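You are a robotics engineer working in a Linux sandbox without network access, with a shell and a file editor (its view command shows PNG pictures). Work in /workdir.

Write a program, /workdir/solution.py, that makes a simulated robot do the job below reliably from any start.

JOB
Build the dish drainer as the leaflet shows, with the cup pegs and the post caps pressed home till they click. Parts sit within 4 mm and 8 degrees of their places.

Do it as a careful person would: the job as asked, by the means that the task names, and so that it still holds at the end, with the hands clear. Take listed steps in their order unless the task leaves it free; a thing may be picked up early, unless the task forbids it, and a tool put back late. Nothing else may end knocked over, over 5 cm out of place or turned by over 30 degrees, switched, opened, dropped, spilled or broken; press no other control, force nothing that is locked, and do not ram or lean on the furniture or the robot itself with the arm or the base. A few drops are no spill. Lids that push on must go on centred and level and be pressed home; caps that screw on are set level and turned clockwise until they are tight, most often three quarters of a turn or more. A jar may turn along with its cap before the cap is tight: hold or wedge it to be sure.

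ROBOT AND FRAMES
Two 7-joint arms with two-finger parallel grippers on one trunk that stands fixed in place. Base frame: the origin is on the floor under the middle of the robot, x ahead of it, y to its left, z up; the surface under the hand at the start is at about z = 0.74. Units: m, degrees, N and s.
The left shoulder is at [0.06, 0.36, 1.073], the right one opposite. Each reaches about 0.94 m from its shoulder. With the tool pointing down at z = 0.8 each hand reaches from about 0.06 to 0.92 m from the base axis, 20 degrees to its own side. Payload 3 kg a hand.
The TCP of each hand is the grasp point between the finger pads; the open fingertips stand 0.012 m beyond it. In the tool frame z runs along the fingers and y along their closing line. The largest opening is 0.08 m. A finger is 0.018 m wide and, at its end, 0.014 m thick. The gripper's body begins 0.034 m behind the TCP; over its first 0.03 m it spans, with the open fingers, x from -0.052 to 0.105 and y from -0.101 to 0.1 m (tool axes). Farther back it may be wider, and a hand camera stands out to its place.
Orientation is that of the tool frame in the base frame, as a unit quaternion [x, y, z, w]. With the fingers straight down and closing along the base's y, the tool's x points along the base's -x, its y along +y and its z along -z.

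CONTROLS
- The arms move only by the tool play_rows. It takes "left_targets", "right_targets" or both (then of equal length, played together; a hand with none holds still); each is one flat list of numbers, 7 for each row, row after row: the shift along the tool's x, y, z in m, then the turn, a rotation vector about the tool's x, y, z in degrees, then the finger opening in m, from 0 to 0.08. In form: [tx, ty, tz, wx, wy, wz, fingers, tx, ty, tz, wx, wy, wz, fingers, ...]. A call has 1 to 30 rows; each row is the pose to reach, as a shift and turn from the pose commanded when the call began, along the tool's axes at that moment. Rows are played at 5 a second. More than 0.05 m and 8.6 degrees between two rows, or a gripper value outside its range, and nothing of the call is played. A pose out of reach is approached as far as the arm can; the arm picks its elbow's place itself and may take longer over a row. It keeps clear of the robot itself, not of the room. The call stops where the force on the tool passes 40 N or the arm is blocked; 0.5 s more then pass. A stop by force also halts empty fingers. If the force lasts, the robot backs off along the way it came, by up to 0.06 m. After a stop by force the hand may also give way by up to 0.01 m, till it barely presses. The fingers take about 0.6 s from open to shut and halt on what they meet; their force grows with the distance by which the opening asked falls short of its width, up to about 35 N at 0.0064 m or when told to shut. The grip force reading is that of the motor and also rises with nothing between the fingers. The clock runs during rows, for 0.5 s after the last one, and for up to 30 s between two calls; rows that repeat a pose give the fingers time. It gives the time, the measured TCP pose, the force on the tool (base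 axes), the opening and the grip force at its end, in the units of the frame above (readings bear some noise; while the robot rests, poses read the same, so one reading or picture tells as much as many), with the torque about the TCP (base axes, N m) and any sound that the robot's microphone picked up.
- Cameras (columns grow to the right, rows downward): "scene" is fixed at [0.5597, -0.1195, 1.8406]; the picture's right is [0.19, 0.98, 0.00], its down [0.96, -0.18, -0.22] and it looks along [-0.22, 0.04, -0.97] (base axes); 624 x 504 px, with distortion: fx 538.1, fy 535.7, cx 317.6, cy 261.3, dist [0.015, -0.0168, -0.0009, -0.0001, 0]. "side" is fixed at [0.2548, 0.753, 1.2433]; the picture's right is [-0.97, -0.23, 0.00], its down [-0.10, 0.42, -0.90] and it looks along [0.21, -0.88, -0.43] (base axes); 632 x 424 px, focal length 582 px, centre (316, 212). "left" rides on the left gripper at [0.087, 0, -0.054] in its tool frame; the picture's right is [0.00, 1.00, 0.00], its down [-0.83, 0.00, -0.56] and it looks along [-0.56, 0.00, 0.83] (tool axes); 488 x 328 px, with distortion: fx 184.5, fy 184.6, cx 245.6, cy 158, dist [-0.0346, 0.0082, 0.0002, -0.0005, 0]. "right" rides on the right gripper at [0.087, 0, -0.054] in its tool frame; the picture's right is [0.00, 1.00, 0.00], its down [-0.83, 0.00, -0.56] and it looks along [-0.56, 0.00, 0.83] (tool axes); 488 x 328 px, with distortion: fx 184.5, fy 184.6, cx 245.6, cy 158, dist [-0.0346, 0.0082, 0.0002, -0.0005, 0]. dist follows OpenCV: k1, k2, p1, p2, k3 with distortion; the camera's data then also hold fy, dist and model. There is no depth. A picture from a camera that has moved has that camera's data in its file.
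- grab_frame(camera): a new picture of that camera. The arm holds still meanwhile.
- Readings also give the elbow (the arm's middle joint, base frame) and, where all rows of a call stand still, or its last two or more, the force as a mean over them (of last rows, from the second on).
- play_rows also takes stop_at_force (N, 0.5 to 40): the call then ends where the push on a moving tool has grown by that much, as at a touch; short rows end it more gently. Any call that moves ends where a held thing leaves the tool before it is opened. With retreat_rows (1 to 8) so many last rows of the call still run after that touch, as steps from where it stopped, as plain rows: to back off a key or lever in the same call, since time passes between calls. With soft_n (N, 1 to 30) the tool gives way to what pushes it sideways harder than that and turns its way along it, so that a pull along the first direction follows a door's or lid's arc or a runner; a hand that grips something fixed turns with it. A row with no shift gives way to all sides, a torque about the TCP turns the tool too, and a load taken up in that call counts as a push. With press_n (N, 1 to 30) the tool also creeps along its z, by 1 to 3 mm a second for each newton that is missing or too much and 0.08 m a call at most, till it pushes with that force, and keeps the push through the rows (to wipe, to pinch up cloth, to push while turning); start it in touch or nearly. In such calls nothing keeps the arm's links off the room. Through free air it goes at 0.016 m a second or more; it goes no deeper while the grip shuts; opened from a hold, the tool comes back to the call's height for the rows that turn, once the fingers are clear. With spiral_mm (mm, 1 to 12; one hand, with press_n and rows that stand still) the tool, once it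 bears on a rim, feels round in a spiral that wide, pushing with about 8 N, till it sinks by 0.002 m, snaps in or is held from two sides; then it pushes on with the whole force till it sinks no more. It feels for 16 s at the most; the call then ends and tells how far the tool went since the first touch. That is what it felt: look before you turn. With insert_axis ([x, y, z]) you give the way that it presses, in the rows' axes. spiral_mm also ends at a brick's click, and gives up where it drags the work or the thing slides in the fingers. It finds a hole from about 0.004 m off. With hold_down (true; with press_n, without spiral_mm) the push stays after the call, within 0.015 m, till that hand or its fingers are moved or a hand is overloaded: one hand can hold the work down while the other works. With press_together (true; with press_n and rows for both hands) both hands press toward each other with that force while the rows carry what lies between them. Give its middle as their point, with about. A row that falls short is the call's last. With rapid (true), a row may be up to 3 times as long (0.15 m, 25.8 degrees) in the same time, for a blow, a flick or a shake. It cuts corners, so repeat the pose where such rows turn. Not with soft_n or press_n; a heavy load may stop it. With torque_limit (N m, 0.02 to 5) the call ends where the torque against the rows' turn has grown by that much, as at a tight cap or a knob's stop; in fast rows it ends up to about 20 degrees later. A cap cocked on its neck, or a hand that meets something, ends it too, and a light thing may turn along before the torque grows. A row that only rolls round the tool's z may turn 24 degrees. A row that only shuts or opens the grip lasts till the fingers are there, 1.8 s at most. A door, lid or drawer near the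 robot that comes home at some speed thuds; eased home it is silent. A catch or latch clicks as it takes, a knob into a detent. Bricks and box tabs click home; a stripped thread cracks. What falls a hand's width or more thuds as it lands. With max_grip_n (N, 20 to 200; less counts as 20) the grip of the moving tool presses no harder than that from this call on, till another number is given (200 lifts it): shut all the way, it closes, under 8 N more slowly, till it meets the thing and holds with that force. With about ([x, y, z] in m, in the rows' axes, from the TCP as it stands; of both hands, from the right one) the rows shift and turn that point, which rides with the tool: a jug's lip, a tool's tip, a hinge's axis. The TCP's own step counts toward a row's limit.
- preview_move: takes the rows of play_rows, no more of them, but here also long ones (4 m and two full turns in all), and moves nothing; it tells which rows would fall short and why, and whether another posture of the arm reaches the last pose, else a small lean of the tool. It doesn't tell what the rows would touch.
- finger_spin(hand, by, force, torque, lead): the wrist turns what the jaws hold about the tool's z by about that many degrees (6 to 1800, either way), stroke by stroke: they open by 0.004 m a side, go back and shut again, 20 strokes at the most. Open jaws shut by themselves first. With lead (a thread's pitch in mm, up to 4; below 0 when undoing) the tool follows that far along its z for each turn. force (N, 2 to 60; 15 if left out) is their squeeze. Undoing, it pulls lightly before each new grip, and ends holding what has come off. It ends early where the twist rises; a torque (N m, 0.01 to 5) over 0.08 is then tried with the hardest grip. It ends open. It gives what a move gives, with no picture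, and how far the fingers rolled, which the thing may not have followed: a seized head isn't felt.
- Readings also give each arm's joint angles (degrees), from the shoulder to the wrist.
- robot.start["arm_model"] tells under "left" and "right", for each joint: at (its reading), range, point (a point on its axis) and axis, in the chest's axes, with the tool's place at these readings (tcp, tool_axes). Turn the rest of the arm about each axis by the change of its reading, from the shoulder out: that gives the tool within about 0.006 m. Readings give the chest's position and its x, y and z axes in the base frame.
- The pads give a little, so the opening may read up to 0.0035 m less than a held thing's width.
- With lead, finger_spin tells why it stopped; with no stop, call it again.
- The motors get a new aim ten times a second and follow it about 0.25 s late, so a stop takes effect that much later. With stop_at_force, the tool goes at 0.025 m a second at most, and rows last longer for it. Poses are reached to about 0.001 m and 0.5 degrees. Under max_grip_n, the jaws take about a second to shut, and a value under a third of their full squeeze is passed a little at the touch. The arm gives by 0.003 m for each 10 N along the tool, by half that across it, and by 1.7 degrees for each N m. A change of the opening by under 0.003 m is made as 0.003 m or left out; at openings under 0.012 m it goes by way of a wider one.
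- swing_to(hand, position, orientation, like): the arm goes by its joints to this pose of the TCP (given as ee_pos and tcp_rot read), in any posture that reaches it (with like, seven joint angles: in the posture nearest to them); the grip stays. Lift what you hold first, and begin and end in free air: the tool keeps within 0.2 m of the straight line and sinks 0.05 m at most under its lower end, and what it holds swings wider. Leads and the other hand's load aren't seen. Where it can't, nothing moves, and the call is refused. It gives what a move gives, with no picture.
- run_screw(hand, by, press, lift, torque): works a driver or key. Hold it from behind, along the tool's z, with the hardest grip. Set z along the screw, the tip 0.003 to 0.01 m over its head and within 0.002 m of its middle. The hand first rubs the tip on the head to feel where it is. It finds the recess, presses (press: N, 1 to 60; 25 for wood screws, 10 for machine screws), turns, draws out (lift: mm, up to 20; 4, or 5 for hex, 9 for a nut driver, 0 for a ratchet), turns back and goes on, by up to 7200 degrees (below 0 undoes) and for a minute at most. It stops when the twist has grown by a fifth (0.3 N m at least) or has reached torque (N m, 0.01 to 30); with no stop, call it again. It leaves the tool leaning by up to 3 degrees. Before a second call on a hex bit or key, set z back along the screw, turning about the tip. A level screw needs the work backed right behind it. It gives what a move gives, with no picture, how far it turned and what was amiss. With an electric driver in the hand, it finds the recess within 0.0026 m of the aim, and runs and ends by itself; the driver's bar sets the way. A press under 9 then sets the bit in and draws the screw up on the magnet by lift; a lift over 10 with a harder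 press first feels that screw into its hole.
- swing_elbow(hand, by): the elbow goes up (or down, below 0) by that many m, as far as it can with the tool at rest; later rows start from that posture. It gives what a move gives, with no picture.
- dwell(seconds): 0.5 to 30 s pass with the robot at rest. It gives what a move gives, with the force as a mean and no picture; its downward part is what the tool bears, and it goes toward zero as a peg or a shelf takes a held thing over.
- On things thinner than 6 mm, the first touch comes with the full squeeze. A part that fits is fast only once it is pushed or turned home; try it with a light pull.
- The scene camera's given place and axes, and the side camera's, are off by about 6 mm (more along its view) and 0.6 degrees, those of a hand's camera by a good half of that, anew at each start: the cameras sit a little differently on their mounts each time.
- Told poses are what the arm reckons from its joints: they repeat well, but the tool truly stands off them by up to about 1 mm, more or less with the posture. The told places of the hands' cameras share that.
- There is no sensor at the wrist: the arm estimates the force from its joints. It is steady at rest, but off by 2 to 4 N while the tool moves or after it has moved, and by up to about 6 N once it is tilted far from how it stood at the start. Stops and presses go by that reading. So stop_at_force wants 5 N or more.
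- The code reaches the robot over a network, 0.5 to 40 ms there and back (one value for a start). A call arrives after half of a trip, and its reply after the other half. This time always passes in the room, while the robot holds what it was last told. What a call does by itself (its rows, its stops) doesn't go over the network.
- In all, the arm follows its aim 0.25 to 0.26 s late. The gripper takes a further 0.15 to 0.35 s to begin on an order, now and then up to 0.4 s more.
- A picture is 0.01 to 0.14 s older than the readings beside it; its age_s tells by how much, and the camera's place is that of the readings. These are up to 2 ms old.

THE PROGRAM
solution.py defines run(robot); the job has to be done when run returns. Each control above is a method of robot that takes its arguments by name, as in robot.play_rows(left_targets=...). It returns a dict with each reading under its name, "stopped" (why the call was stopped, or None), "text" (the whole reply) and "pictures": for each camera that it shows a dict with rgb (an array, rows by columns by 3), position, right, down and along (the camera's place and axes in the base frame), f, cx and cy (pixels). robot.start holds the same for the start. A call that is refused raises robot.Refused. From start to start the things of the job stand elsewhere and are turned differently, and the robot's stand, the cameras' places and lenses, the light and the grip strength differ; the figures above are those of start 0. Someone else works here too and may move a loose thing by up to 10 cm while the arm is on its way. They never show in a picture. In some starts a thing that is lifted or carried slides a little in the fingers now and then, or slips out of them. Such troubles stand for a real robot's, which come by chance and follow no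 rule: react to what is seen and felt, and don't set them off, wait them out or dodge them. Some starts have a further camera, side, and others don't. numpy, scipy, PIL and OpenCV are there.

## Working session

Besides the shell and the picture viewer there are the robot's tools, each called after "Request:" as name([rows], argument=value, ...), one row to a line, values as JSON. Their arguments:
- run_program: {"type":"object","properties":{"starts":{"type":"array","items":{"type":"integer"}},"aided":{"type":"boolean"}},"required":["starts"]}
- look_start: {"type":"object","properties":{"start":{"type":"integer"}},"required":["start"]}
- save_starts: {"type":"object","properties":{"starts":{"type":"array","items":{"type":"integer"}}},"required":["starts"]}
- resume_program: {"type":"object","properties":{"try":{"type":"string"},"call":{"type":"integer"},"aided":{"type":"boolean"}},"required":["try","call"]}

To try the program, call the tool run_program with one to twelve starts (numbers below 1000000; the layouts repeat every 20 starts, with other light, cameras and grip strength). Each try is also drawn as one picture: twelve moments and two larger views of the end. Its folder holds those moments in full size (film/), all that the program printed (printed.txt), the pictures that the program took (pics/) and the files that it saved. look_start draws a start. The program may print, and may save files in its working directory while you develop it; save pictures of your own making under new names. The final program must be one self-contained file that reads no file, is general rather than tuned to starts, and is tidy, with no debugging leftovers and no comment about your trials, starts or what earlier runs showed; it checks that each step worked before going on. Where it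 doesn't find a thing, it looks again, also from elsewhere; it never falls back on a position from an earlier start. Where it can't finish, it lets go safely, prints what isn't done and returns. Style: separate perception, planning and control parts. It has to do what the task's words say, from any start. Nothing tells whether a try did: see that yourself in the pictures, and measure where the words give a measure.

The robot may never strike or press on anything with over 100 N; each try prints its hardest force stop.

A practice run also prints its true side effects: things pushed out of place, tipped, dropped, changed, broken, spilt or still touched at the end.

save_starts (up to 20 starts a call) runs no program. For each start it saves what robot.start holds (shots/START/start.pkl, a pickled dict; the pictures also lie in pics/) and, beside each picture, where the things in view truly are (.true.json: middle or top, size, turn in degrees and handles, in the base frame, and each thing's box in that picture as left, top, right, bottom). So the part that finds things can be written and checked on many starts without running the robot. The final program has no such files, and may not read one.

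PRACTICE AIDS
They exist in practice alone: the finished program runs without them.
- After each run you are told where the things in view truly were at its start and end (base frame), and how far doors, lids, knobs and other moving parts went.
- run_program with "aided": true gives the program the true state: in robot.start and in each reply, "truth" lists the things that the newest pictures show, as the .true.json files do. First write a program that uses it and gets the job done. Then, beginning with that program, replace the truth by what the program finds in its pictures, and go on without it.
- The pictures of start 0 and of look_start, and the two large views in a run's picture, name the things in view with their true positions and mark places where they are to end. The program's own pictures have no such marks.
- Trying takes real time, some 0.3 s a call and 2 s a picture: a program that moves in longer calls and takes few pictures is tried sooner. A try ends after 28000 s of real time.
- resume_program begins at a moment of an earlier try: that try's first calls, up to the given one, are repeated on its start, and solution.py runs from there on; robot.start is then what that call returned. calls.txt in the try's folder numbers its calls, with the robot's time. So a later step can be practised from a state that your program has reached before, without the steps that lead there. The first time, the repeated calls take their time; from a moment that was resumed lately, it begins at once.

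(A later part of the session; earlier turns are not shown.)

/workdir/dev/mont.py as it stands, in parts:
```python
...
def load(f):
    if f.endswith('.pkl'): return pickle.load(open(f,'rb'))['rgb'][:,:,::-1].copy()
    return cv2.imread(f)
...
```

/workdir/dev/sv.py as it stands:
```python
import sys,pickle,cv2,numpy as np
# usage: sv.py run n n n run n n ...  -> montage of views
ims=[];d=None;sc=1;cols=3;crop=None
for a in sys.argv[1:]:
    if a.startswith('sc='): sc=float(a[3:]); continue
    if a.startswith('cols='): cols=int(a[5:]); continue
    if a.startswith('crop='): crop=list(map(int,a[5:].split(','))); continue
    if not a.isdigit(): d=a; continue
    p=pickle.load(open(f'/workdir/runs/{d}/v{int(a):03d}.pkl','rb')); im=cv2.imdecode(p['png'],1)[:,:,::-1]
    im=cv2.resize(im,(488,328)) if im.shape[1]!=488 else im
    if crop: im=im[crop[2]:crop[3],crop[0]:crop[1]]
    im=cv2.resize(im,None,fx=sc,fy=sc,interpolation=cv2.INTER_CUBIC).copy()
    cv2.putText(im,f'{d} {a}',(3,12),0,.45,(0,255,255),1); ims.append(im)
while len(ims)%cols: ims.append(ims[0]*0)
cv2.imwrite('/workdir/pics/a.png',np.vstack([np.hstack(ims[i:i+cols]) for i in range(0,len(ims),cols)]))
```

Request:
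run_program(starts=[3,4,5,6,7,8,9,10,11,12], aided=true)

```text
start 3: the program ran to its end; ended at 625 s after 354 calls; force stops 0; side effects: none; picture: runs/012_start3/film.png
truly, at the start (base frame, m): drainer base middle [0.535, -0.078, 0.755], turned -92.0 degrees; plate hoop middle [0.566, -0.301, 0.791], turned -90.0 degrees; corner post middle [0.586, 0.319, 0.809], turned -90.0 degrees; plate hoop middle [0.566, -0.347, 0.791], turned -90.0 degrees; corner post middle [0.586, 0.273, 0.809], turned -90.0 degrees; plate hoop middle [0.566, -0.393, 0.791], turned -90.0 degrees; corner post middle [0.586, 0.227, 0.809], turned -90.0 degrees; plate hoop middle [0.566, -0.439, 0.791], turned -90.0 degrees; corner post middle [0.586, 0.181, 0.809], turned -90.0 degrees; cutlery pot middle [0.418, -0.371, 0.79], turned -70.0 degrees; side rail middle [0.331, -0.141, 0.747], turned -89.0 degrees; cutlery pot middle [0.408, -0.451, 0.79], turned -4.0 degrees; side rail middle [0.39, -0.053, 0.747], turned -94.0 degrees; cup peg middle [0.516, 0.319, 0.792], turned -90.0 degrees; post cap middle [0.441, 0.169, 0.749], turned 51.0 degrees; cup peg middle [0.516, 0.273, 0.792], turned -90.0 degrees
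truly, at the end (base frame, m): drainer base middle [0.535, -0.078, 0.755], turned -92.0 degrees; plate hoop middle [0.538, -0.006, 0.797], turned -92.0 degrees; corner post middle [0.624, 0.084, 0.816], turned -92.0 degrees; plate hoop middle [0.54, 0.059, 0.797], turned -92.0 degrees; corner post middle [0.447, -0.24, 0.816], turned -32.0 degrees; plate hoop middle [0.539, 0.031, 0.797], turned -92.0 degrees; corner post middle [0.509, 0.115, 0.761], turned 117.0 degrees; plate hoop middle [0.537, -0.04, 0.797], turned -92.0 degrees; corner post middle [0.611, -0.246, 0.816], turned -150.0 degrees; cutlery pot middle [0.564, -0.205, 0.8], turned -87.0 degrees; side rail middle [0.331, -0.141, 0.747], turned -89.0 degrees; cutlery pot middle [0.497, -0.203, 0.8], turned 23.0 degrees; side rail middle [0.38, -0.053, 0.747], turned -94.0 degrees; cup peg middle [0.574, -0.084, 0.799], turned -107.0 degrees; post cap middle [0.441, 0.169, 0.749], turned 51.0 degrees; cup peg middle [0.497, -0.081, 0.799], turned -108.0 degrees
Not done: no corner post was found

start 4: the program ran to its end; ended at 894 s after 507 calls; force stops 0; side effects: none; picture: runs/012_start4/film.png
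truly, at the start (base frame, m): drainer base middle [0.514, -0.183, 0.755], turned -91.0 degrees; plate hoop middle [0.516, -0.401, 0.791], turned -90.0 degrees; corner post middle [0.536, 0.219, 0.809], turned -90.0 degrees; plate hoop middle [0.516, -0.447, 0.791], turned -90.0 degrees; corner post middle [0.536, 0.173, 0.809], turned -90.0 degrees; plate hoop middle [0.516, -0.493, 0.791], turned -90.0 degrees; corner post middle [0.536, 0.127, 0.809], turned -90.0 degrees; plate hoop middle [0.516, -0.539, 0.791], turned -90.0 degrees; corner post middle [0.536, 0.081, 0.809], turned -90.0 degrees; cutlery pot middle [0.354, -0.404, 0.79], turned 86.0 degrees; side rail middle [0.295, -0.224, 0.747], turned -91.0 degrees; cutlery pot middle [0.32, -0.498, 0.79], turned 68.0 degrees; side rail middle [0.341, -0.115, 0.747], turned -89.0 degrees; cup peg middle [0.466, 0.219, 0.792], turned -90.0 degrees; post cap middle [0.408, 0.106, 0.749], turned -18.0 degrees; cup peg middle [0.466, 0.173, 0.792], turned -90.0 degrees
truly, at the end (base frame, m): drainer base middle [0.514, -0.183, 0.755], turned -91.0 degrees; plate hoop middle [0.516, -0.04, 0.797], turned -91.0 degrees; corner post middle [0.434, -0.017, 0.816], turned -105.0 degrees; plate hoop middle [0.515, -0.077, 0.797], turned -91.0 degrees; corner post middle [0.598, -0.019, 0.816], turned -135.0 degrees; plate hoop middle [0.515, -0.111, 0.797], turned -91.0 degrees; corner post middle [0.43, -0.347, 0.816], turned -150.0 degrees; plate hoop middle [0.514, -0.145, 0.797], turned -91.0 degrees; corner post middle [0.593, -0.349, 0.816], turned -151.0 degrees; cutlery pot middle [0.546, -0.31, 0.8], turned 100.0 degrees; side rail middle [0.432, -0.181, 0.862], turned -91.0 degrees; cutlery pot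 middle [0.478, -0.309, 0.8], turned 68.0 degrees; side rail middle [0.596, -0.183, 0.862], turned -91.0 degrees; cup peg middle [0.552, -0.188, 0.799], turned -106.0 degrees; post cap middle [0.593, -0.349, 0.878], turned 12.0 degrees; cup peg middle [0.475, -0.245, 0.799], turned -107.0 degrees

start 5: the program ran to its end; ended at 898 s after 522 calls; force stops 0; side effects: none; picture: runs/012_start5/film.png
truly, at the start (base frame, m): drainer base middle [0.495, -0.157, 0.755], turned -89.0 degrees; plate hoop middle [0.516, -0.401, 0.791], turned -90.0 degrees; corner post middle [0.536, 0.219, 0.809], turned -90.0 degrees; plate hoop middle [0.516, -0.447, 0.791], turned -90.0 degrees; corner post middle [0.536, 0.173, 0.809], turned -90.0 degrees; plate hoop middle [0.516, -0.493, 0.791], turned -90.0 degrees; corner post middle [0.536, 0.127, 0.809], turned -90.0 degrees; plate hoop middle [0.516, -0.539, 0.791], turned -90.0 degrees; corner post middle [0.536, 0.081, 0.809], turned -90.0 degrees; cutlery pot middle [0.301, -0.445, 0.79], turned 20.0 degrees; side rail middle [0.299, -0.054, 0.747], turned -86.0 degrees; cutlery pot middle [0.315, -0.531, 0.79], turned 174.0 degrees; side rail middle [0.358, -0.129, 0.747], turned -88.0 degrees; cup peg middle [0.466, 0.219, 0.792], turned -90.0 degrees; post cap middle [0.392, 0.255, 0.749], turned 79.0 degrees; cup peg middle [0.466, 0.173, 0.792], turned -90.0 degrees
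truly, at the end (base frame, m): drainer base middle [0.495, -0.157, 0.755], turned -89.0 degrees; plate hoop middle [0.494, -0.018, 0.797], turned -89.0 degrees; corner post middle [0.411, 0.007, 0.816], turned -105.0 degrees; plate hoop middle [0.494, -0.052, 0.797], turned -89.0 degrees; corner post middle [0.575, 0.009, 0.816], turned -134.0 degrees; plate hoop middle [0.494, -0.085, 0.797], turned -89.0 degrees; corner post middle [0.414, -0.323, 0.816], turned -149.0 degrees; plate hoop middle [0.495, -0.119, 0.797], turned -90.0 degrees; corner post middle [0.578, -0.321, 0.816], turned -149.0 degrees; cutlery pot middle [0.463, -0.284, 0.8], turned -99.0 degrees; side rail middle [0.413, -0.158, 0.862], turned -90.0 degrees; cutlery pot middle [0.53, -0.284, 0.8], turned -140.0 degrees; side rail middle [0.577, -0.157, 0.862], turned -89.0 degrees; cup peg middle [0.533, -0.161, 0.799], turned -104.0 degrees; post cap middle [0.575, 0.009, 0.878], turned 1.0 degrees; cup peg middle [0.457, -0.162, 0.799], turned -91.0 degrees

start 6: the program ran to its end; ended at 420 s after 232 calls; force stops 0; side effects: none; picture: runs/012_start6/film.png
truly, at the start (base frame, m): drainer base middle [0.487, -0.127, 0.755], turned -92.0 degrees; plate hoop middle [0.516, -0.351, 0.791], turned -90.0 degrees; corner post middle [0.536, 0.269, 0.809], turned -90.0 degrees; plate hoop middle [0.516, -0.397, 0.791], turned -90.0 degrees; corner post middle [0.536, 0.223, 0.809], turned -90.0 degrees; plate hoop middle [0.516, -0.443, 0.791], turned -90.0 degrees; corner post middle [0.536, 0.177, 0.809], turned -90.0 degrees; plate hoop middle [0.516, -0.489, 0.791], turned -90.0 degrees; corner post middle [0.536, 0.131, 0.809], turned -90.0 degrees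; cutlery pot middle [0.309, -0.422, 0.79], turned 168.0 degrees; side rail middle [0.285, -0.133, 0.747], turned -86.0 degrees; cutlery pot middle [0.353, -0.523, 0.79], turned -119.0 degrees; side rail middle [0.347, -0.086, 0.747], turned -88.0 degrees; cup peg middle [0.466, 0.269, 0.792], turned -90.0 degrees; post cap middle [0.362, 0.304, 0.749], turned 38.0 degrees; cup peg middle [0.466, 0.223, 0.792], turned -90.0 degrees
truly, at the end (base frame, m): drainer base middle [0.487, -0.127, 0.755], turned -92.0 degrees; plate hoop middle [0.491, 0.013, 0.797], turned -92.0 degrees; corner post middle [0.536, 0.269, 0.809], turned -90.0 degrees; plate hoop middle [0.49, -0.021, 0.797], turned -92.0 degrees; corner post middle [0.536, 0.223, 0.809], turned -90.0 degrees; plate hoop middle [0.489, -0.055, 0.797], turned -92.0 degrees; corner post middle [0.536, 0.177, 0.809], turned -90.0 degrees; plate hoop middle [0.489, -0.089, 0.797], turned -92.0 degrees; corner post middle [0.536, 0.131, 0.809], turned -90.0 degrees; cutlery pot middle [0.309, -0.422, 0.79], turned 168.0 degrees; side rail middle [0.285, -0.133, 0.747], turned -86.0 degrees; cutlery pot middle [0.353, -0.523, 0.79], turned -119.0 degrees; side rail middle [0.337, -0.087, 0.747], turned -88.0 degrees; cup peg middle [0.526, -0.132, 0.799], turned -107.0 degrees; post cap middle [0.362, 0.304, 0.749], turned 38.0 degrees; cup peg middle [0.45, -0.13, 0.799], turned -107.0 degrees
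Not done: no cup peg was found

start 7: the program ran to its end; ended at 890 s after 502 calls; force stops 0; side effects: none; picture: runs/012_start7/film.png
truly, at the start (base frame, m): drainer base middle [0.497, -0.096, 0.755], turned -85.0 degrees; plate hoop middle [0.516, -0.351, 0.791], turned -90.0 degrees; corner post middle [0.536, 0.269, 0.809], turned -90.0 degrees; plate hoop middle [0.516, -0.397, 0.791], turned -90.0 degrees; corner post middle [0.536, 0.223, 0.809], turned -90.0 degrees; plate hoop middle [0.516, -0.443, 0.791], turned -90.0 degrees; corner post middle [0.536, 0.177, 0.809], turned -90.0 degrees; plate hoop middle [0.516, -0.489, 0.791], turned -90.0 degrees; corner post middle [0.536, 0.131, 0.809], turned -90.0 degrees; cutlery pot middle [0.403, -0.408, 0.79], turned -88.0 degrees; side rail middle [0.311, -0.085, 0.747], turned -92.0 degrees; cutlery pot middle [0.355, -0.49, 0.79], turned 128.0 degrees; side rail middle [0.353, -0.11, 0.747], turned -90.0 degrees; cup peg middle [0.466, 0.269, 0.792], turned -90.0 degrees; post cap middle [0.362, 0.132, 0.749], turned -160.0 degrees; cup peg middle [0.466, 0.223, 0.792], turned -90.0 degrees
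truly, at the end (base frame, m): drainer base middle [0.497, -0.096, 0.755], turned -85.0 degrees; plate hoop middle [0.483, 0.043, 0.797], turned -85.0 degrees; corner post middle [0.4, 0.06, 0.816], turned -100.0 degrees; plate hoop middle [0.486, 0.011, 0.797], turned -85.0 degrees; corner post middle [0.563, 0.075, 0.816], turned -129.0 degrees; plate hoop middle [0.49, -0.025, 0.797], turned -84.0 degrees; corner post middle [0.431, -0.268, 0.816], turned -145.0 degrees; plate hoop middle [0.493, -0.058, 0.797], turned -84.0 degrees; corner post middle [0.594, -0.253, 0.816], turned -144.0 degrees; cutlery pot middle [0.542, -0.219, 0.8], turned -68.0 degrees; side rail middle [0.578, -0.089, 0.862], turned -84.0 degrees; cutlery pot middle [0.476, -0.225, 0.8], turned -151.0 degrees; side rail middle [0.415, -0.104, 0.862], turned -85.0 degrees; cup peg middle [0.536, -0.097, 0.799], turned -100.0 degrees; post cap middle [0.563, 0.075, 0.878], turned -174.0 degrees; cup peg middle [0.46, -0.104, 0.799], turned -100.0 degrees

start 8: the program ran to its end; ended at 901 s after 506 calls; force stops 0; side effects: none; picture: runs/012_start8/film.png
truly, at the start (base frame, m): drainer base middle [0.598, -0.052, 0.755], turned -95.0 degrees; plate hoop middle [0.616, -0.301, 0.791], turned -90.0 degrees; corner post middle [0.636, 0.319, 0.809], turned -90.0 degrees; plate hoop middle [0.616, -0.347, 0.791], turned -90.0 degrees; corner post middle [0.636, 0.273, 0.809], turned -90.0 degrees; plate hoop middle [0.616, -0.393, 0.791], turned -90.0 degrees; corner post middle [0.636, 0.227, 0.809], turned -90.0 degrees; plate hoop middle [0.616, -0.439, 0.791], turned -90.0 degrees; corner post middle [0.636, 0.181, 0.809], turned -90.0 degrees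; cutlery pot middle [0.459, -0.339, 0.79], turned 56.0 degrees; side rail middle [0.381, -0.108, 0.747], turned -92.0 degrees; cutlery pot middle [0.387, -0.466, 0.79], turned 61.0 degrees; side rail middle [0.432, -0.003, 0.747], turned -92.0 degrees; cup peg middle [0.566, 0.319, 0.792], turned -90.0 degrees; post cap middle [0.735, 0.219, 0.749], turned 127.0 degrees; cup peg middle [0.566, 0.273, 0.792], turned -90.0 degrees
truly, at the end (base frame, m): drainer base middle [0.598, -0.052, 0.755], turned -95.0 degrees; plate hoop middle [0.604, 0.019, 0.797], turned -95.0 degrees; corner post middle [0.502, -0.21, 0.816], turned -35.0 degrees; plate hoop middle [0.607, 0.056, 0.797], turned -95.0 degrees; corner post middle [0.531, 0.119, 0.816], turned -95.0 degrees; plate hoop middle [0.611, 0.09, 0.797], turned -95.0 degrees; corner post middle [0.694, 0.105, 0.816], turned -35.0 degrees; plate hoop middle [0.602, -0.012, 0.797], turned -95.0 degrees; corner post middle [0.666, -0.224, 0.816], turned -112.0 degrees; cutlery pot middle [0.621, -0.181, 0.8], turned 66.0 degrees; side rail middle [0.516, -0.046, 0.862], turned -95.0 degrees; cutlery pot middle [0.554, -0.175, 0.8], turned 87.0 degrees; side rail middle [0.68, -0.059, 0.862], turned -95.0 degrees; cup peg middle [0.636, -0.06, 0.799], turned -110.0 degrees; post cap middle [0.694, 0.105, 0.878], turned 98.0 degrees; cup peg middle [0.56, -0.053, 0.799], turned -110.0 degrees
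Not done: no post cap can be reached

start 9: the program ran to its end; ended at 986 s after 542 calls; force stops 0; side effects: none; picture: runs/012_start9/film.png
truly, at the start (base frame, m): drainer base middle [0.527, -0.247, 0.755], turned -92.0 degrees; plate hoop middle [0.566, -0.451, 0.791], turned -90.0 degrees; corner post middle [0.586, 0.169, 0.809], turned -90.0 degrees; plate hoop middle [0.566, -0.497, 0.791], turned -90.0 degrees; corner post middle [0.586, 0.123, 0.809], turned -90.0 degrees; plate hoop middle [0.566, -0.543, 0.791], turned -90.0 degrees; corner post middle [0.586, 0.077, 0.809], turned -90.0 degrees; plate hoop middle [0.566, -0.589, 0.791], turned -90.0 degrees; corner post middle [0.586, 0.031, 0.809], turned -90.0 degrees; cutlery pot middle [0.456, -0.523, 0.79], turned 112.0 degrees; side rail middle [0.339, -0.159, 0.747], turned -94.0 degrees; cutlery pot middle [0.35, -0.485, 0.79], turned -176.0 degrees; side rail middle [0.392, -0.24, 0.747], turned 88.0 degrees; cup peg middle [0.516, 0.169, 0.792], turned -90.0 degrees; post cap middle [0.411, 0.166, 0.749], turned 157.0 degrees; cup peg middle [0.516, 0.123, 0.792], turned -90.0 degrees
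truly, at the end (base frame, m): drainer base middle [0.527, -0.247, 0.755], turned -92.0 degrees; plate hoop middle [0.531, -0.107, 0.797], turned -92.0 degrees; corner post middle [0.441, -0.409, 0.816], turned -137.0 degrees; plate hoop middle [0.53, -0.141, 0.797], turned -92.0 degrees; corner post middle [0.604, -0.414, 0.816], turned -122.0 degrees; plate hoop middle [0.529, -0.175, 0.797], turned -92.0 degrees; corner post middle [0.614, -0.084, 0.816], turned -47.0 degrees; plate hoop middle [0.529, -0.209, 0.797], turned -92.0 degrees; corner post middle [0.45, -0.08, 0.816], turned -92.0 degrees; cutlery pot middle [0.558, -0.373, 0.8], turned 137.0 degrees; side rail middle [0.445, -0.245, 0.862], turned -92.0 degrees; cutlery pot middle [0.49, -0.372, 0.8], turned -178.0 degrees; side rail middle [0.609, -0.249, 0.862], turned 88.0 degrees; cup peg middle [0.488, -0.308, 0.799], turned -92.0 degrees; post cap middle [0.604, -0.414, 0.878], turned 65.0 degrees; cup peg middle [0.564, -0.31, 0.799], turned -91.0 degrees

start 10: the program ran to its end; ended at 326 s after 164 calls; force stops 0; side effects: none; picture: runs/012_start10/film.png
truly, at the start (base frame, m): drainer base middle [0.551, -0.16, 0.755], turned -86.0 degrees; plate hoop middle [0.566, -0.401, 0.791], turned -90.0 degrees; corner post middle [0.586, 0.219, 0.809], turned -90.0 degrees; plate hoop middle [0.566, -0.447, 0.791], turned -90.0 degrees; corner post middle [0.586, 0.173, 0.809], turned -90.0 degrees; plate hoop middle [0.566, -0.493, 0.791], turned -90.0 degrees; corner post middle [0.586, 0.127, 0.809], turned -90.0 degrees; plate hoop middle [0.566, -0.539, 0.791], turned -90.0 degrees; corner post middle [0.586, 0.081, 0.809], turned -90.0 degrees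; cutlery pot middle [0.393, -0.445, 0.79], turned -44.0 degrees; side rail middle [0.365, -0.169, 0.747], turned -90.0 degrees; cutlery pot middle [0.363, -0.568, 0.79], turned 151.0 degrees; side rail middle [0.403, -0.16, 0.747], turned -90.0 degrees; cup peg middle [0.516, 0.219, 0.792], turned -90.0 degrees; post cap middle [0.317, -0.097, 0.749], turned 142.0 degrees; cup peg middle [0.516, 0.173, 0.792], turned -90.0 degrees
truly, at the end (base frame, m): drainer base middle [0.551, -0.16, 0.755], turned -86.0 degrees; plate hoop middle [0.542, -0.021, 0.797], turned -86.0 degrees; corner post middle [0.586, 0.219, 0.809], turned -90.0 degrees; plate hoop middle [0.544, -0.055, 0.797], turned -86.0 degrees; corner post middle [0.586, 0.173, 0.809], turned -90.0 degrees; plate hoop middle [0.546, -0.09, 0.797], turned -86.0 degrees; corner post middle [0.586, 0.127, 0.809], turned -90.0 degrees; plate hoop middle [0.367, -0.129, 0.758], turned 1.0 degrees; corner post middle [0.586, 0.081, 0.809], turned -90.0 degrees; cutlery pot middle [0.393, -0.445, 0.79], turned -44.0 degrees; side rail middle [0.36, -0.168, 0.747], turned -89.0 degrees; cutlery pot middle [0.363, -0.568, 0.79], turned 151.0 degrees; side rail middle [0.323, -0.157, 0.747], turned -90.0 degrees; cup peg middle [0.516, 0.219, 0.792], turned -90.0 degrees; post cap middle [0.358, 0.04, 0.749], turned 97.0 degrees; cup peg middle [0.516, 0.173, 0.792], turned -90.0 degrees
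Not done: no plate hoop was found

start 11: the program ran to its end; ended at 940 s after 527 calls; force stops 0; side effects: none; picture: runs/012_start11/film.png
truly, at the start (base frame, m): drainer base middle [0.537, -0.199, 0.755], turned -89.0 degrees; plate hoop middle [0.566, -0.451, 0.791], turned -90.0 degrees; corner post middle [0.586, 0.169, 0.809], turned -90.0 degrees; plate hoop middle [0.566, -0.497, 0.791], turned -90.0 degrees; corner post middle [0.586, 0.123, 0.809], turned -90.0 degrees; plate hoop middle [0.566, -0.543, 0.791], turned -90.0 degrees; corner post middle [0.586, 0.077, 0.809], turned -90.0 degrees; plate hoop middle [0.566, -0.589, 0.791], turned -90.0 degrees; corner post middle [0.586, 0.031, 0.809], turned -90.0 degrees; cutlery pot middle [0.426, -0.461, 0.79], turned 171.0 degrees; side rail middle [0.354, -0.197, 0.747], turned -90.0 degrees; cutlery pot middle [0.354, -0.598, 0.79], turned 170.0 degrees; side rail middle [0.399, -0.228, 0.747], turned -89.0 degrees; cup peg middle [0.516, 0.169, 0.792], turned -90.0 degrees; post cap middle [0.42, 0.028, 0.749], turned -106.0 degrees; cup peg middle [0.516, 0.123, 0.792], turned -90.0 degrees
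truly, at the end (base frame, m): drainer base middle [0.537, -0.199, 0.755], turned -89.0 degrees; plate hoop middle [0.534, -0.057, 0.797], turned -89.0 degrees; corner post middle [0.451, -0.035, 0.816], turned -104.0 degrees; plate hoop middle [0.535, -0.093, 0.797], turned -89.0 degrees; corner post middle [0.616, -0.032, 0.816], turned -133.0 degrees; plate hoop middle [0.535, -0.128, 0.797], turned -89.0 degrees; corner post middle [0.458, -0.365, 0.816], turned -134.0 degrees; plate hoop middle [0.536, -0.161, 0.797], turned -89.0 degrees; corner post middle [0.622, -0.362, 0.816], turned -119.0 degrees; cutlery pot middle [0.505, -0.326, 0.8], turned 157.0 degrees; side rail middle [0.619, -0.197, 0.862], turned -89.0 degrees; cutlery pot middle [0.573, -0.325, 0.8], turned -159.0 degrees; side rail middle [0.455, -0.2, 0.862], turned -89.0 degrees; cup peg middle [0.5, -0.262, 0.799], turned -90.0 degrees; post cap middle [0.616, -0.032, 0.878], turned -109.0 degrees; cup peg middle [0.576, -0.26, 0.799], turned -90.0 degrees

start 12: the program ran to its end; ended at 913 s after 504 calls; force stops 0; side effects: none; picture: runs/012_start12/film.png
truly, at the start (base frame, m): drainer base middle [0.508, -0.158, 0.755], turned -95.0 degrees; plate hoop middle [0.516, -0.401, 0.791], turned -90.0 degrees; corner post middle [0.536, 0.219, 0.809], turned -90.0 degrees; plate hoop middle [0.516, -0.447, 0.791], turned -90.0 degrees; corner post middle [0.536, 0.173, 0.809], turned -90.0 degrees; plate hoop middle [0.516, -0.493, 0.791], turned -90.0 degrees; corner post middle [0.536, 0.127, 0.809], turned -90.0 degrees; plate hoop middle [0.516, -0.539, 0.791], turned -90.0 degrees; corner post middle [0.536, 0.081, 0.809], turned -90.0 degrees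; cutlery pot middle [0.322, -0.437, 0.79], turned -18.0 degrees; side rail middle [0.29, -0.153, 0.747], turned -89.0 degrees; cutlery pot middle [0.347, -0.542, 0.79], turned -2.0 degrees; side rail middle [0.354, -0.202, 0.747], turned -91.0 degrees; cup peg middle [0.466, 0.219, 0.792], turned -90.0 degrees; post cap middle [0.578, 0.086, 0.749], turned -18.0 degrees; cup peg middle [0.466, 0.173, 0.792], turned -90.0 degrees
truly, at the end (base frame, m): drainer base middle [0.508, -0.158, 0.755], turned -95.0 degrees; plate hoop middle [0.519, -0.018, 0.797], turned -95.0 degrees; corner post middle [0.44, 0.013, 0.816], turned -110.0 degrees; plate hoop middle [0.517, -0.053, 0.797], turned -95.0 degrees; corner post middle [0.603, 0.0, 0.816], turned -140.0 degrees; plate hoop middle [0.514, -0.086, 0.797], turned -95.0 degrees; corner post middle [0.412, -0.315, 0.816], turned -154.0 degrees; plate hoop middle [0.511, -0.118, 0.797], turned -95.0 degrees; corner post middle [0.576, -0.329, 0.816], turned -125.0 degrees; cutlery pot middle [0.464, -0.28, 0.8], turned 143.0 degrees; side rail middle [0.59, -0.165, 0.862], turned -95.0 degrees; cutlery pot middle [0.531, -0.286, 0.8], turned 24.0 degrees; side rail middle [0.426, -0.151, 0.862], turned -95.0 degrees; cup peg middle [0.546, -0.166, 0.799], turned -110.0 degrees; post cap middle [0.44, 0.013, 0.878], turned -73.0 degrees; cup peg middle [0.47, -0.159, 0.799], turned -95.0 degrees
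```

```bash
cd /workdir; python3 dev/brief.py 012
```

```text
== 012_start10 Not done: no plate hoop was found
019 A cap r
023 A rail l
052 I hoop3 r c2.5 !055ight [heard: thud] stopped in row 12 (right hand): the held thing left the tool (0.5513 -0.2003 0.9707 -176.9) [-0.1 0.1 055 TROUBLE Dropped a part slipped out of the fingers
056 I hoop3 r c2.5 057:high0.35 057 TROUBLE Lost 058 TROUBLE Trouble no plate hoop was found 058 TROUBLE Trouble no plate hoop was found 058 TROUBLE Trouble no plate hoop was found 058 TROUBLE Trouble no plate hoop was found 058 TROUBLE Trouble no plate hoop was found
== 012_start11 
015 A rail l
150 I cap0 r c0.8 152:low0.01 152 TROUBLE Lost
== 012_start12 
015 A rail l
020 I hoop0 r c4.5 <024 w0.0118 -0.0 -0.0 0.0 10.9 0.0 0.0 |0.52> <025 w0.0118 0.0 0.3 0.0 2.0 -0.0 0.0 |0.63> s0.7,0 <026 w0.0118 0.0 0.4 0.1 2.8 -0.0 0.0 |0.62>
044 I hoop3 r c2.6 <048 w0.0115 -0.0 -0.1 -0.0 11.8 0.0 0.0 |0.32> s0.3,0
112 I post2 r c1.8 114:low0.60 s0.4,0
120 I post3 l c0.1 s-2.9,0
171 I cap3 l c4.0 173:low0.61 s0.7,1
== 012_start3 Not done: no corner post was found
015 A rail r !019ight [] stopped in row 4 (right hand): the held thing left the tool (0.3901 -0.0546 0.7836 -93.7) [-1 0.2 -1.2] 019 TROUBLE Dropped a part slipped out of the fingers
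020 A rail r
025 I hoop0 r c0.2 s0.9,0 033:check0.87 [0.47, 2.2, 0.22, -2.83, -0.41, -0.05]
033 I hoop1 r c2.6 s1.2,0 041:check0.90 [0.32, 3.44, 0.23, -3.99, 0.2, 0.17]
041 I hoop2 r c2.6 s1.0,0 <047 w0.0115 0.0 0.1 -0.0 -1.6 0.0 -0.0 |0.69>
049 I hoop3 r c2.6 <053 w0.0115 0.0 -0.2 0.0 -4.9 -0.0 0.0 |0.64> <054 w0.0115 0.0 -0.2 0.0 -4.8 -0.0 -0.0 |0.78> s0.7,0 <055 w0.0115 0.1 -0.2 0.1 -5.5 -0.0 0.0 |0.67>
101 I post0 r c1.9 s2.7,0
109 I post1 l c2.1 !112eft [heard: thud] stopped in row 7 (left hand): the held thing left the tool (0.5400 0.0757 1.0102 139.0) [1.7 1.6 0.6] 112 TROUBLE Dropped a part slipped out of the fingers
112 I post1 l c1.8 113:high0.21 113 TROUBLE Lost
121 I post2 l c0.1 s1.3,0 129 TROUBLE Trouble no corner post was found 129 TROUBLE Trouble no corner post was found 129 TROUBLE Trouble no corner post was found 129 TROUBLE Trouble no corner post was found
== 012_start4 
015 I hoop0 r c0.2 s1.5,0 023:check0.90 [0.62, 3.02, 0.51, -3.44, -0.69, -0.11]
075 I pot0 r c1.3 077:low0.20 077 TROUBLE Lost
175 I cap3 l c0.9 177:low0.57 s-3.5,1
== 012_start5 
015 A rail l
020 I hoop0 r c1.4 <025 w0.0121 -0.0 0.2 0.0 1.6 -0.0 0.0 |0.6> s0.1,0
036 I hoop2 r c2.6 <040 w0.0117 0.0 0.3 0.0 2.7 0.0 -0.0 |0.58> <041 w0.0117 0.0 0.4 0.0 2.6 -0.0 -0.0 |0.65> s0.8,0 <042 w0.0117 0.0 0.3 0.1 2.4 -0.0 -0.0 |0.66>
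073 I peg3 r c1.1 s20.2,1
088 I pot1 r c3.7 <092 w0.0536 -0.1 0.1 -19.4 -0.0 0.0 -0.0 |0.38> <093 w0.0536 -0.0 0.1 -23.0 0.0 0.0 -0.0 |0.39> s0.0,0
150 I cap0 r c0.8 152:low0.20 152 TROUBLE Lost
== 012_start6 Not done: no cup peg was found
015 A rail l
020 I hoop0 r c0.5 !023ight [] stopped in row 4 (right hand): the held thing left the tool (0.5164 -0.3519 0.8589 -179.7) [1 -2.1 0] 023 TROUBLE Dropped a part slipped out of the fingers
024 I hoop0 r c0.5 <029 w0.0119 0.0 0.1 -0.0 3.8 -0.0 -0.0 |0.69> s1.6,0 <030 w0.0119 -0.1 0.2 -0.1 3.7 0.0 -0.0 |0.64>
077 I peg3 l c1.1 !081eft [] stopped in row 11 (left hand): the held thing left the tool (0.4482 -0.1870 0.8843 163.6) [-0.5 -0.8 0.3] 081 TROUBLE Dropped a part slipped out of the fingers
082 I peg3 l c0.8 083:high0.29 083 TROUBLE Lost 084 TROUBLE Trouble no cup peg was found 084 TROUBLE Trouble no cup peg was found 084 TROUBLE Trouble no cup peg was found 084 TROUBLE Trouble no cup peg was found
== 012_start7 
015 A rail l
120 I post3 l c0.1 s-4.1,0
150 I cap0 r c0.8 154:base0.57 155:base0.58 s-0.7,1
== 012_start8 Not done: no post cap can be reached
015 I hoop0 r c4.3 <020 w0.0118 0.0 -0.1 0.0 -1.7 -0.0 0.0 |0.74> s1.1,0 <021 w0.0118 0.0 -0.0 0.0 -3.1 -0.0 0.0 |0.57> 023:check0.84 [0.53, 2.78, 0.56, -3.26, -0.0, 0.21]
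023 I hoop1 r c2.6 s0.8,0 031:check0.91 [0.06, 3.17, 0.57, -3.71, 0.16, 0.13]
039 I hoop3 r c2.6 s0.6,0 047:check0.94 [-0.0, 2.84, 0.41, -4.21, 0.39, -0.01]
091 I post0 r c2.3 s2.9,0
134 I rail1 r c1.7 !140ight [] stopped in row 3 (right hand): the held thing left the tool (0.3821 -0.1084 0.8891 -91.8) [1.9 -1.3 -1.7] 140 TROUBLE Dropped a part slipped out of the fingers
173 I cap3 l c5.9 !176eft [heard: thud] stopped in row 20 (left hand): the held thing left the tool (0.5715 0.1857 1.0898 166.7) [0.9 1.6 0.1] 176 TROUBLE Dropped a part slipped out of the fingers
176 I cap3 l c5.7 177:high0.14 177 TROUBLE Lost 184 TROUBLE Trouble no post cap can be reached 184 TROUBLE Trouble no post cap can be reached 184 TROUBLE Trouble no post cap can be reached 184 TROUBLE Trouble no post cap can be reached
== 012_start9 
015 A rail l
080 I pot0 r c0.2 082:low0.18 082 TROUBLE Lost
137 A cap r
141 I rail0 r c1.7 <148 w0.0183 -0.1 0.0 1.8 -2.3 -0.0 -0.0 |0.84> <149 w0.0183 -0.0 -0.1 1.8 -2.4 0.0 0.0 |0.72> s2.4,0 <150 w0.0183 -0.1 -0.0 1.1 -3.1 0.0 0.0 |0.73>
```

```bash
cd /workdir; python3 dev/sv.py cols=3 012_start3 112 113 120 012_start6 81 82 83 012_start8 179 180 183 012_start10 55 56 57; grep -A12 "176 TROUBLE" runs/012_start8/log.txt | cut -c1-150; python3 - <<'E'
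import pickle
for d,ns,name in (('012_start3',(113,120,129),'corner post'),('012_start6',(82,83,84),'cup peg'),('012_start8',range(177,185),'post cap'),('012_start10',(56,57,58),'plate hoop')):
    seen=set()
    for n in ns:
        try: p=pickle.load(open(f'runs/{d}/v{n:03d}.pkl','rb'))
        except: continue
        for t in p['truth']:
            if t['name']==name and t['tilt']>8 and str(t) not in seen: seen.add(str(t)); print(d,n,t)
E
```

```text
176 TROUBLE Dropped a part slipped out of the fingers
176 INSTALL post cap 3 left 5.7 (0.7049 0.4028 0.7413 -0.0) lean -20 [3.0 t90 o37] [0.7 t320 o37]
177  high (0.7163 0.4051 0.7413 90.0)|0.14,69 [0 -0]
177 TROUBLE Lost 
184 post cap (0.7894 -0.0456 0.7400 -0.0)|0.67,138
184 TROUBLE Trouble no post cap can be reached
184 TROUBLE Trouble no post cap can be reached
184 TROUBLE Trouble no post cap can be reached
184 TROUBLE Trouble no post cap can be reached
012_start3 113 {'name': 'corner post', 'centre': [0.509, 0.115, 0.761], 'size': [0.016, 0.016, 0.13], 'yaw': 117.0, 'tilt': 76, 'foot_top_z': [0.734, 0.788]}
012_start10 56 {'name': 'plate hoop', 'centre': [0.367, -0.129, 0.758], 'size': [0.013, 0.091, 0.094], 'yaw': 1.0, 'tilt': 105, 'foot_top_z': [0.737, 0.778]}
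```

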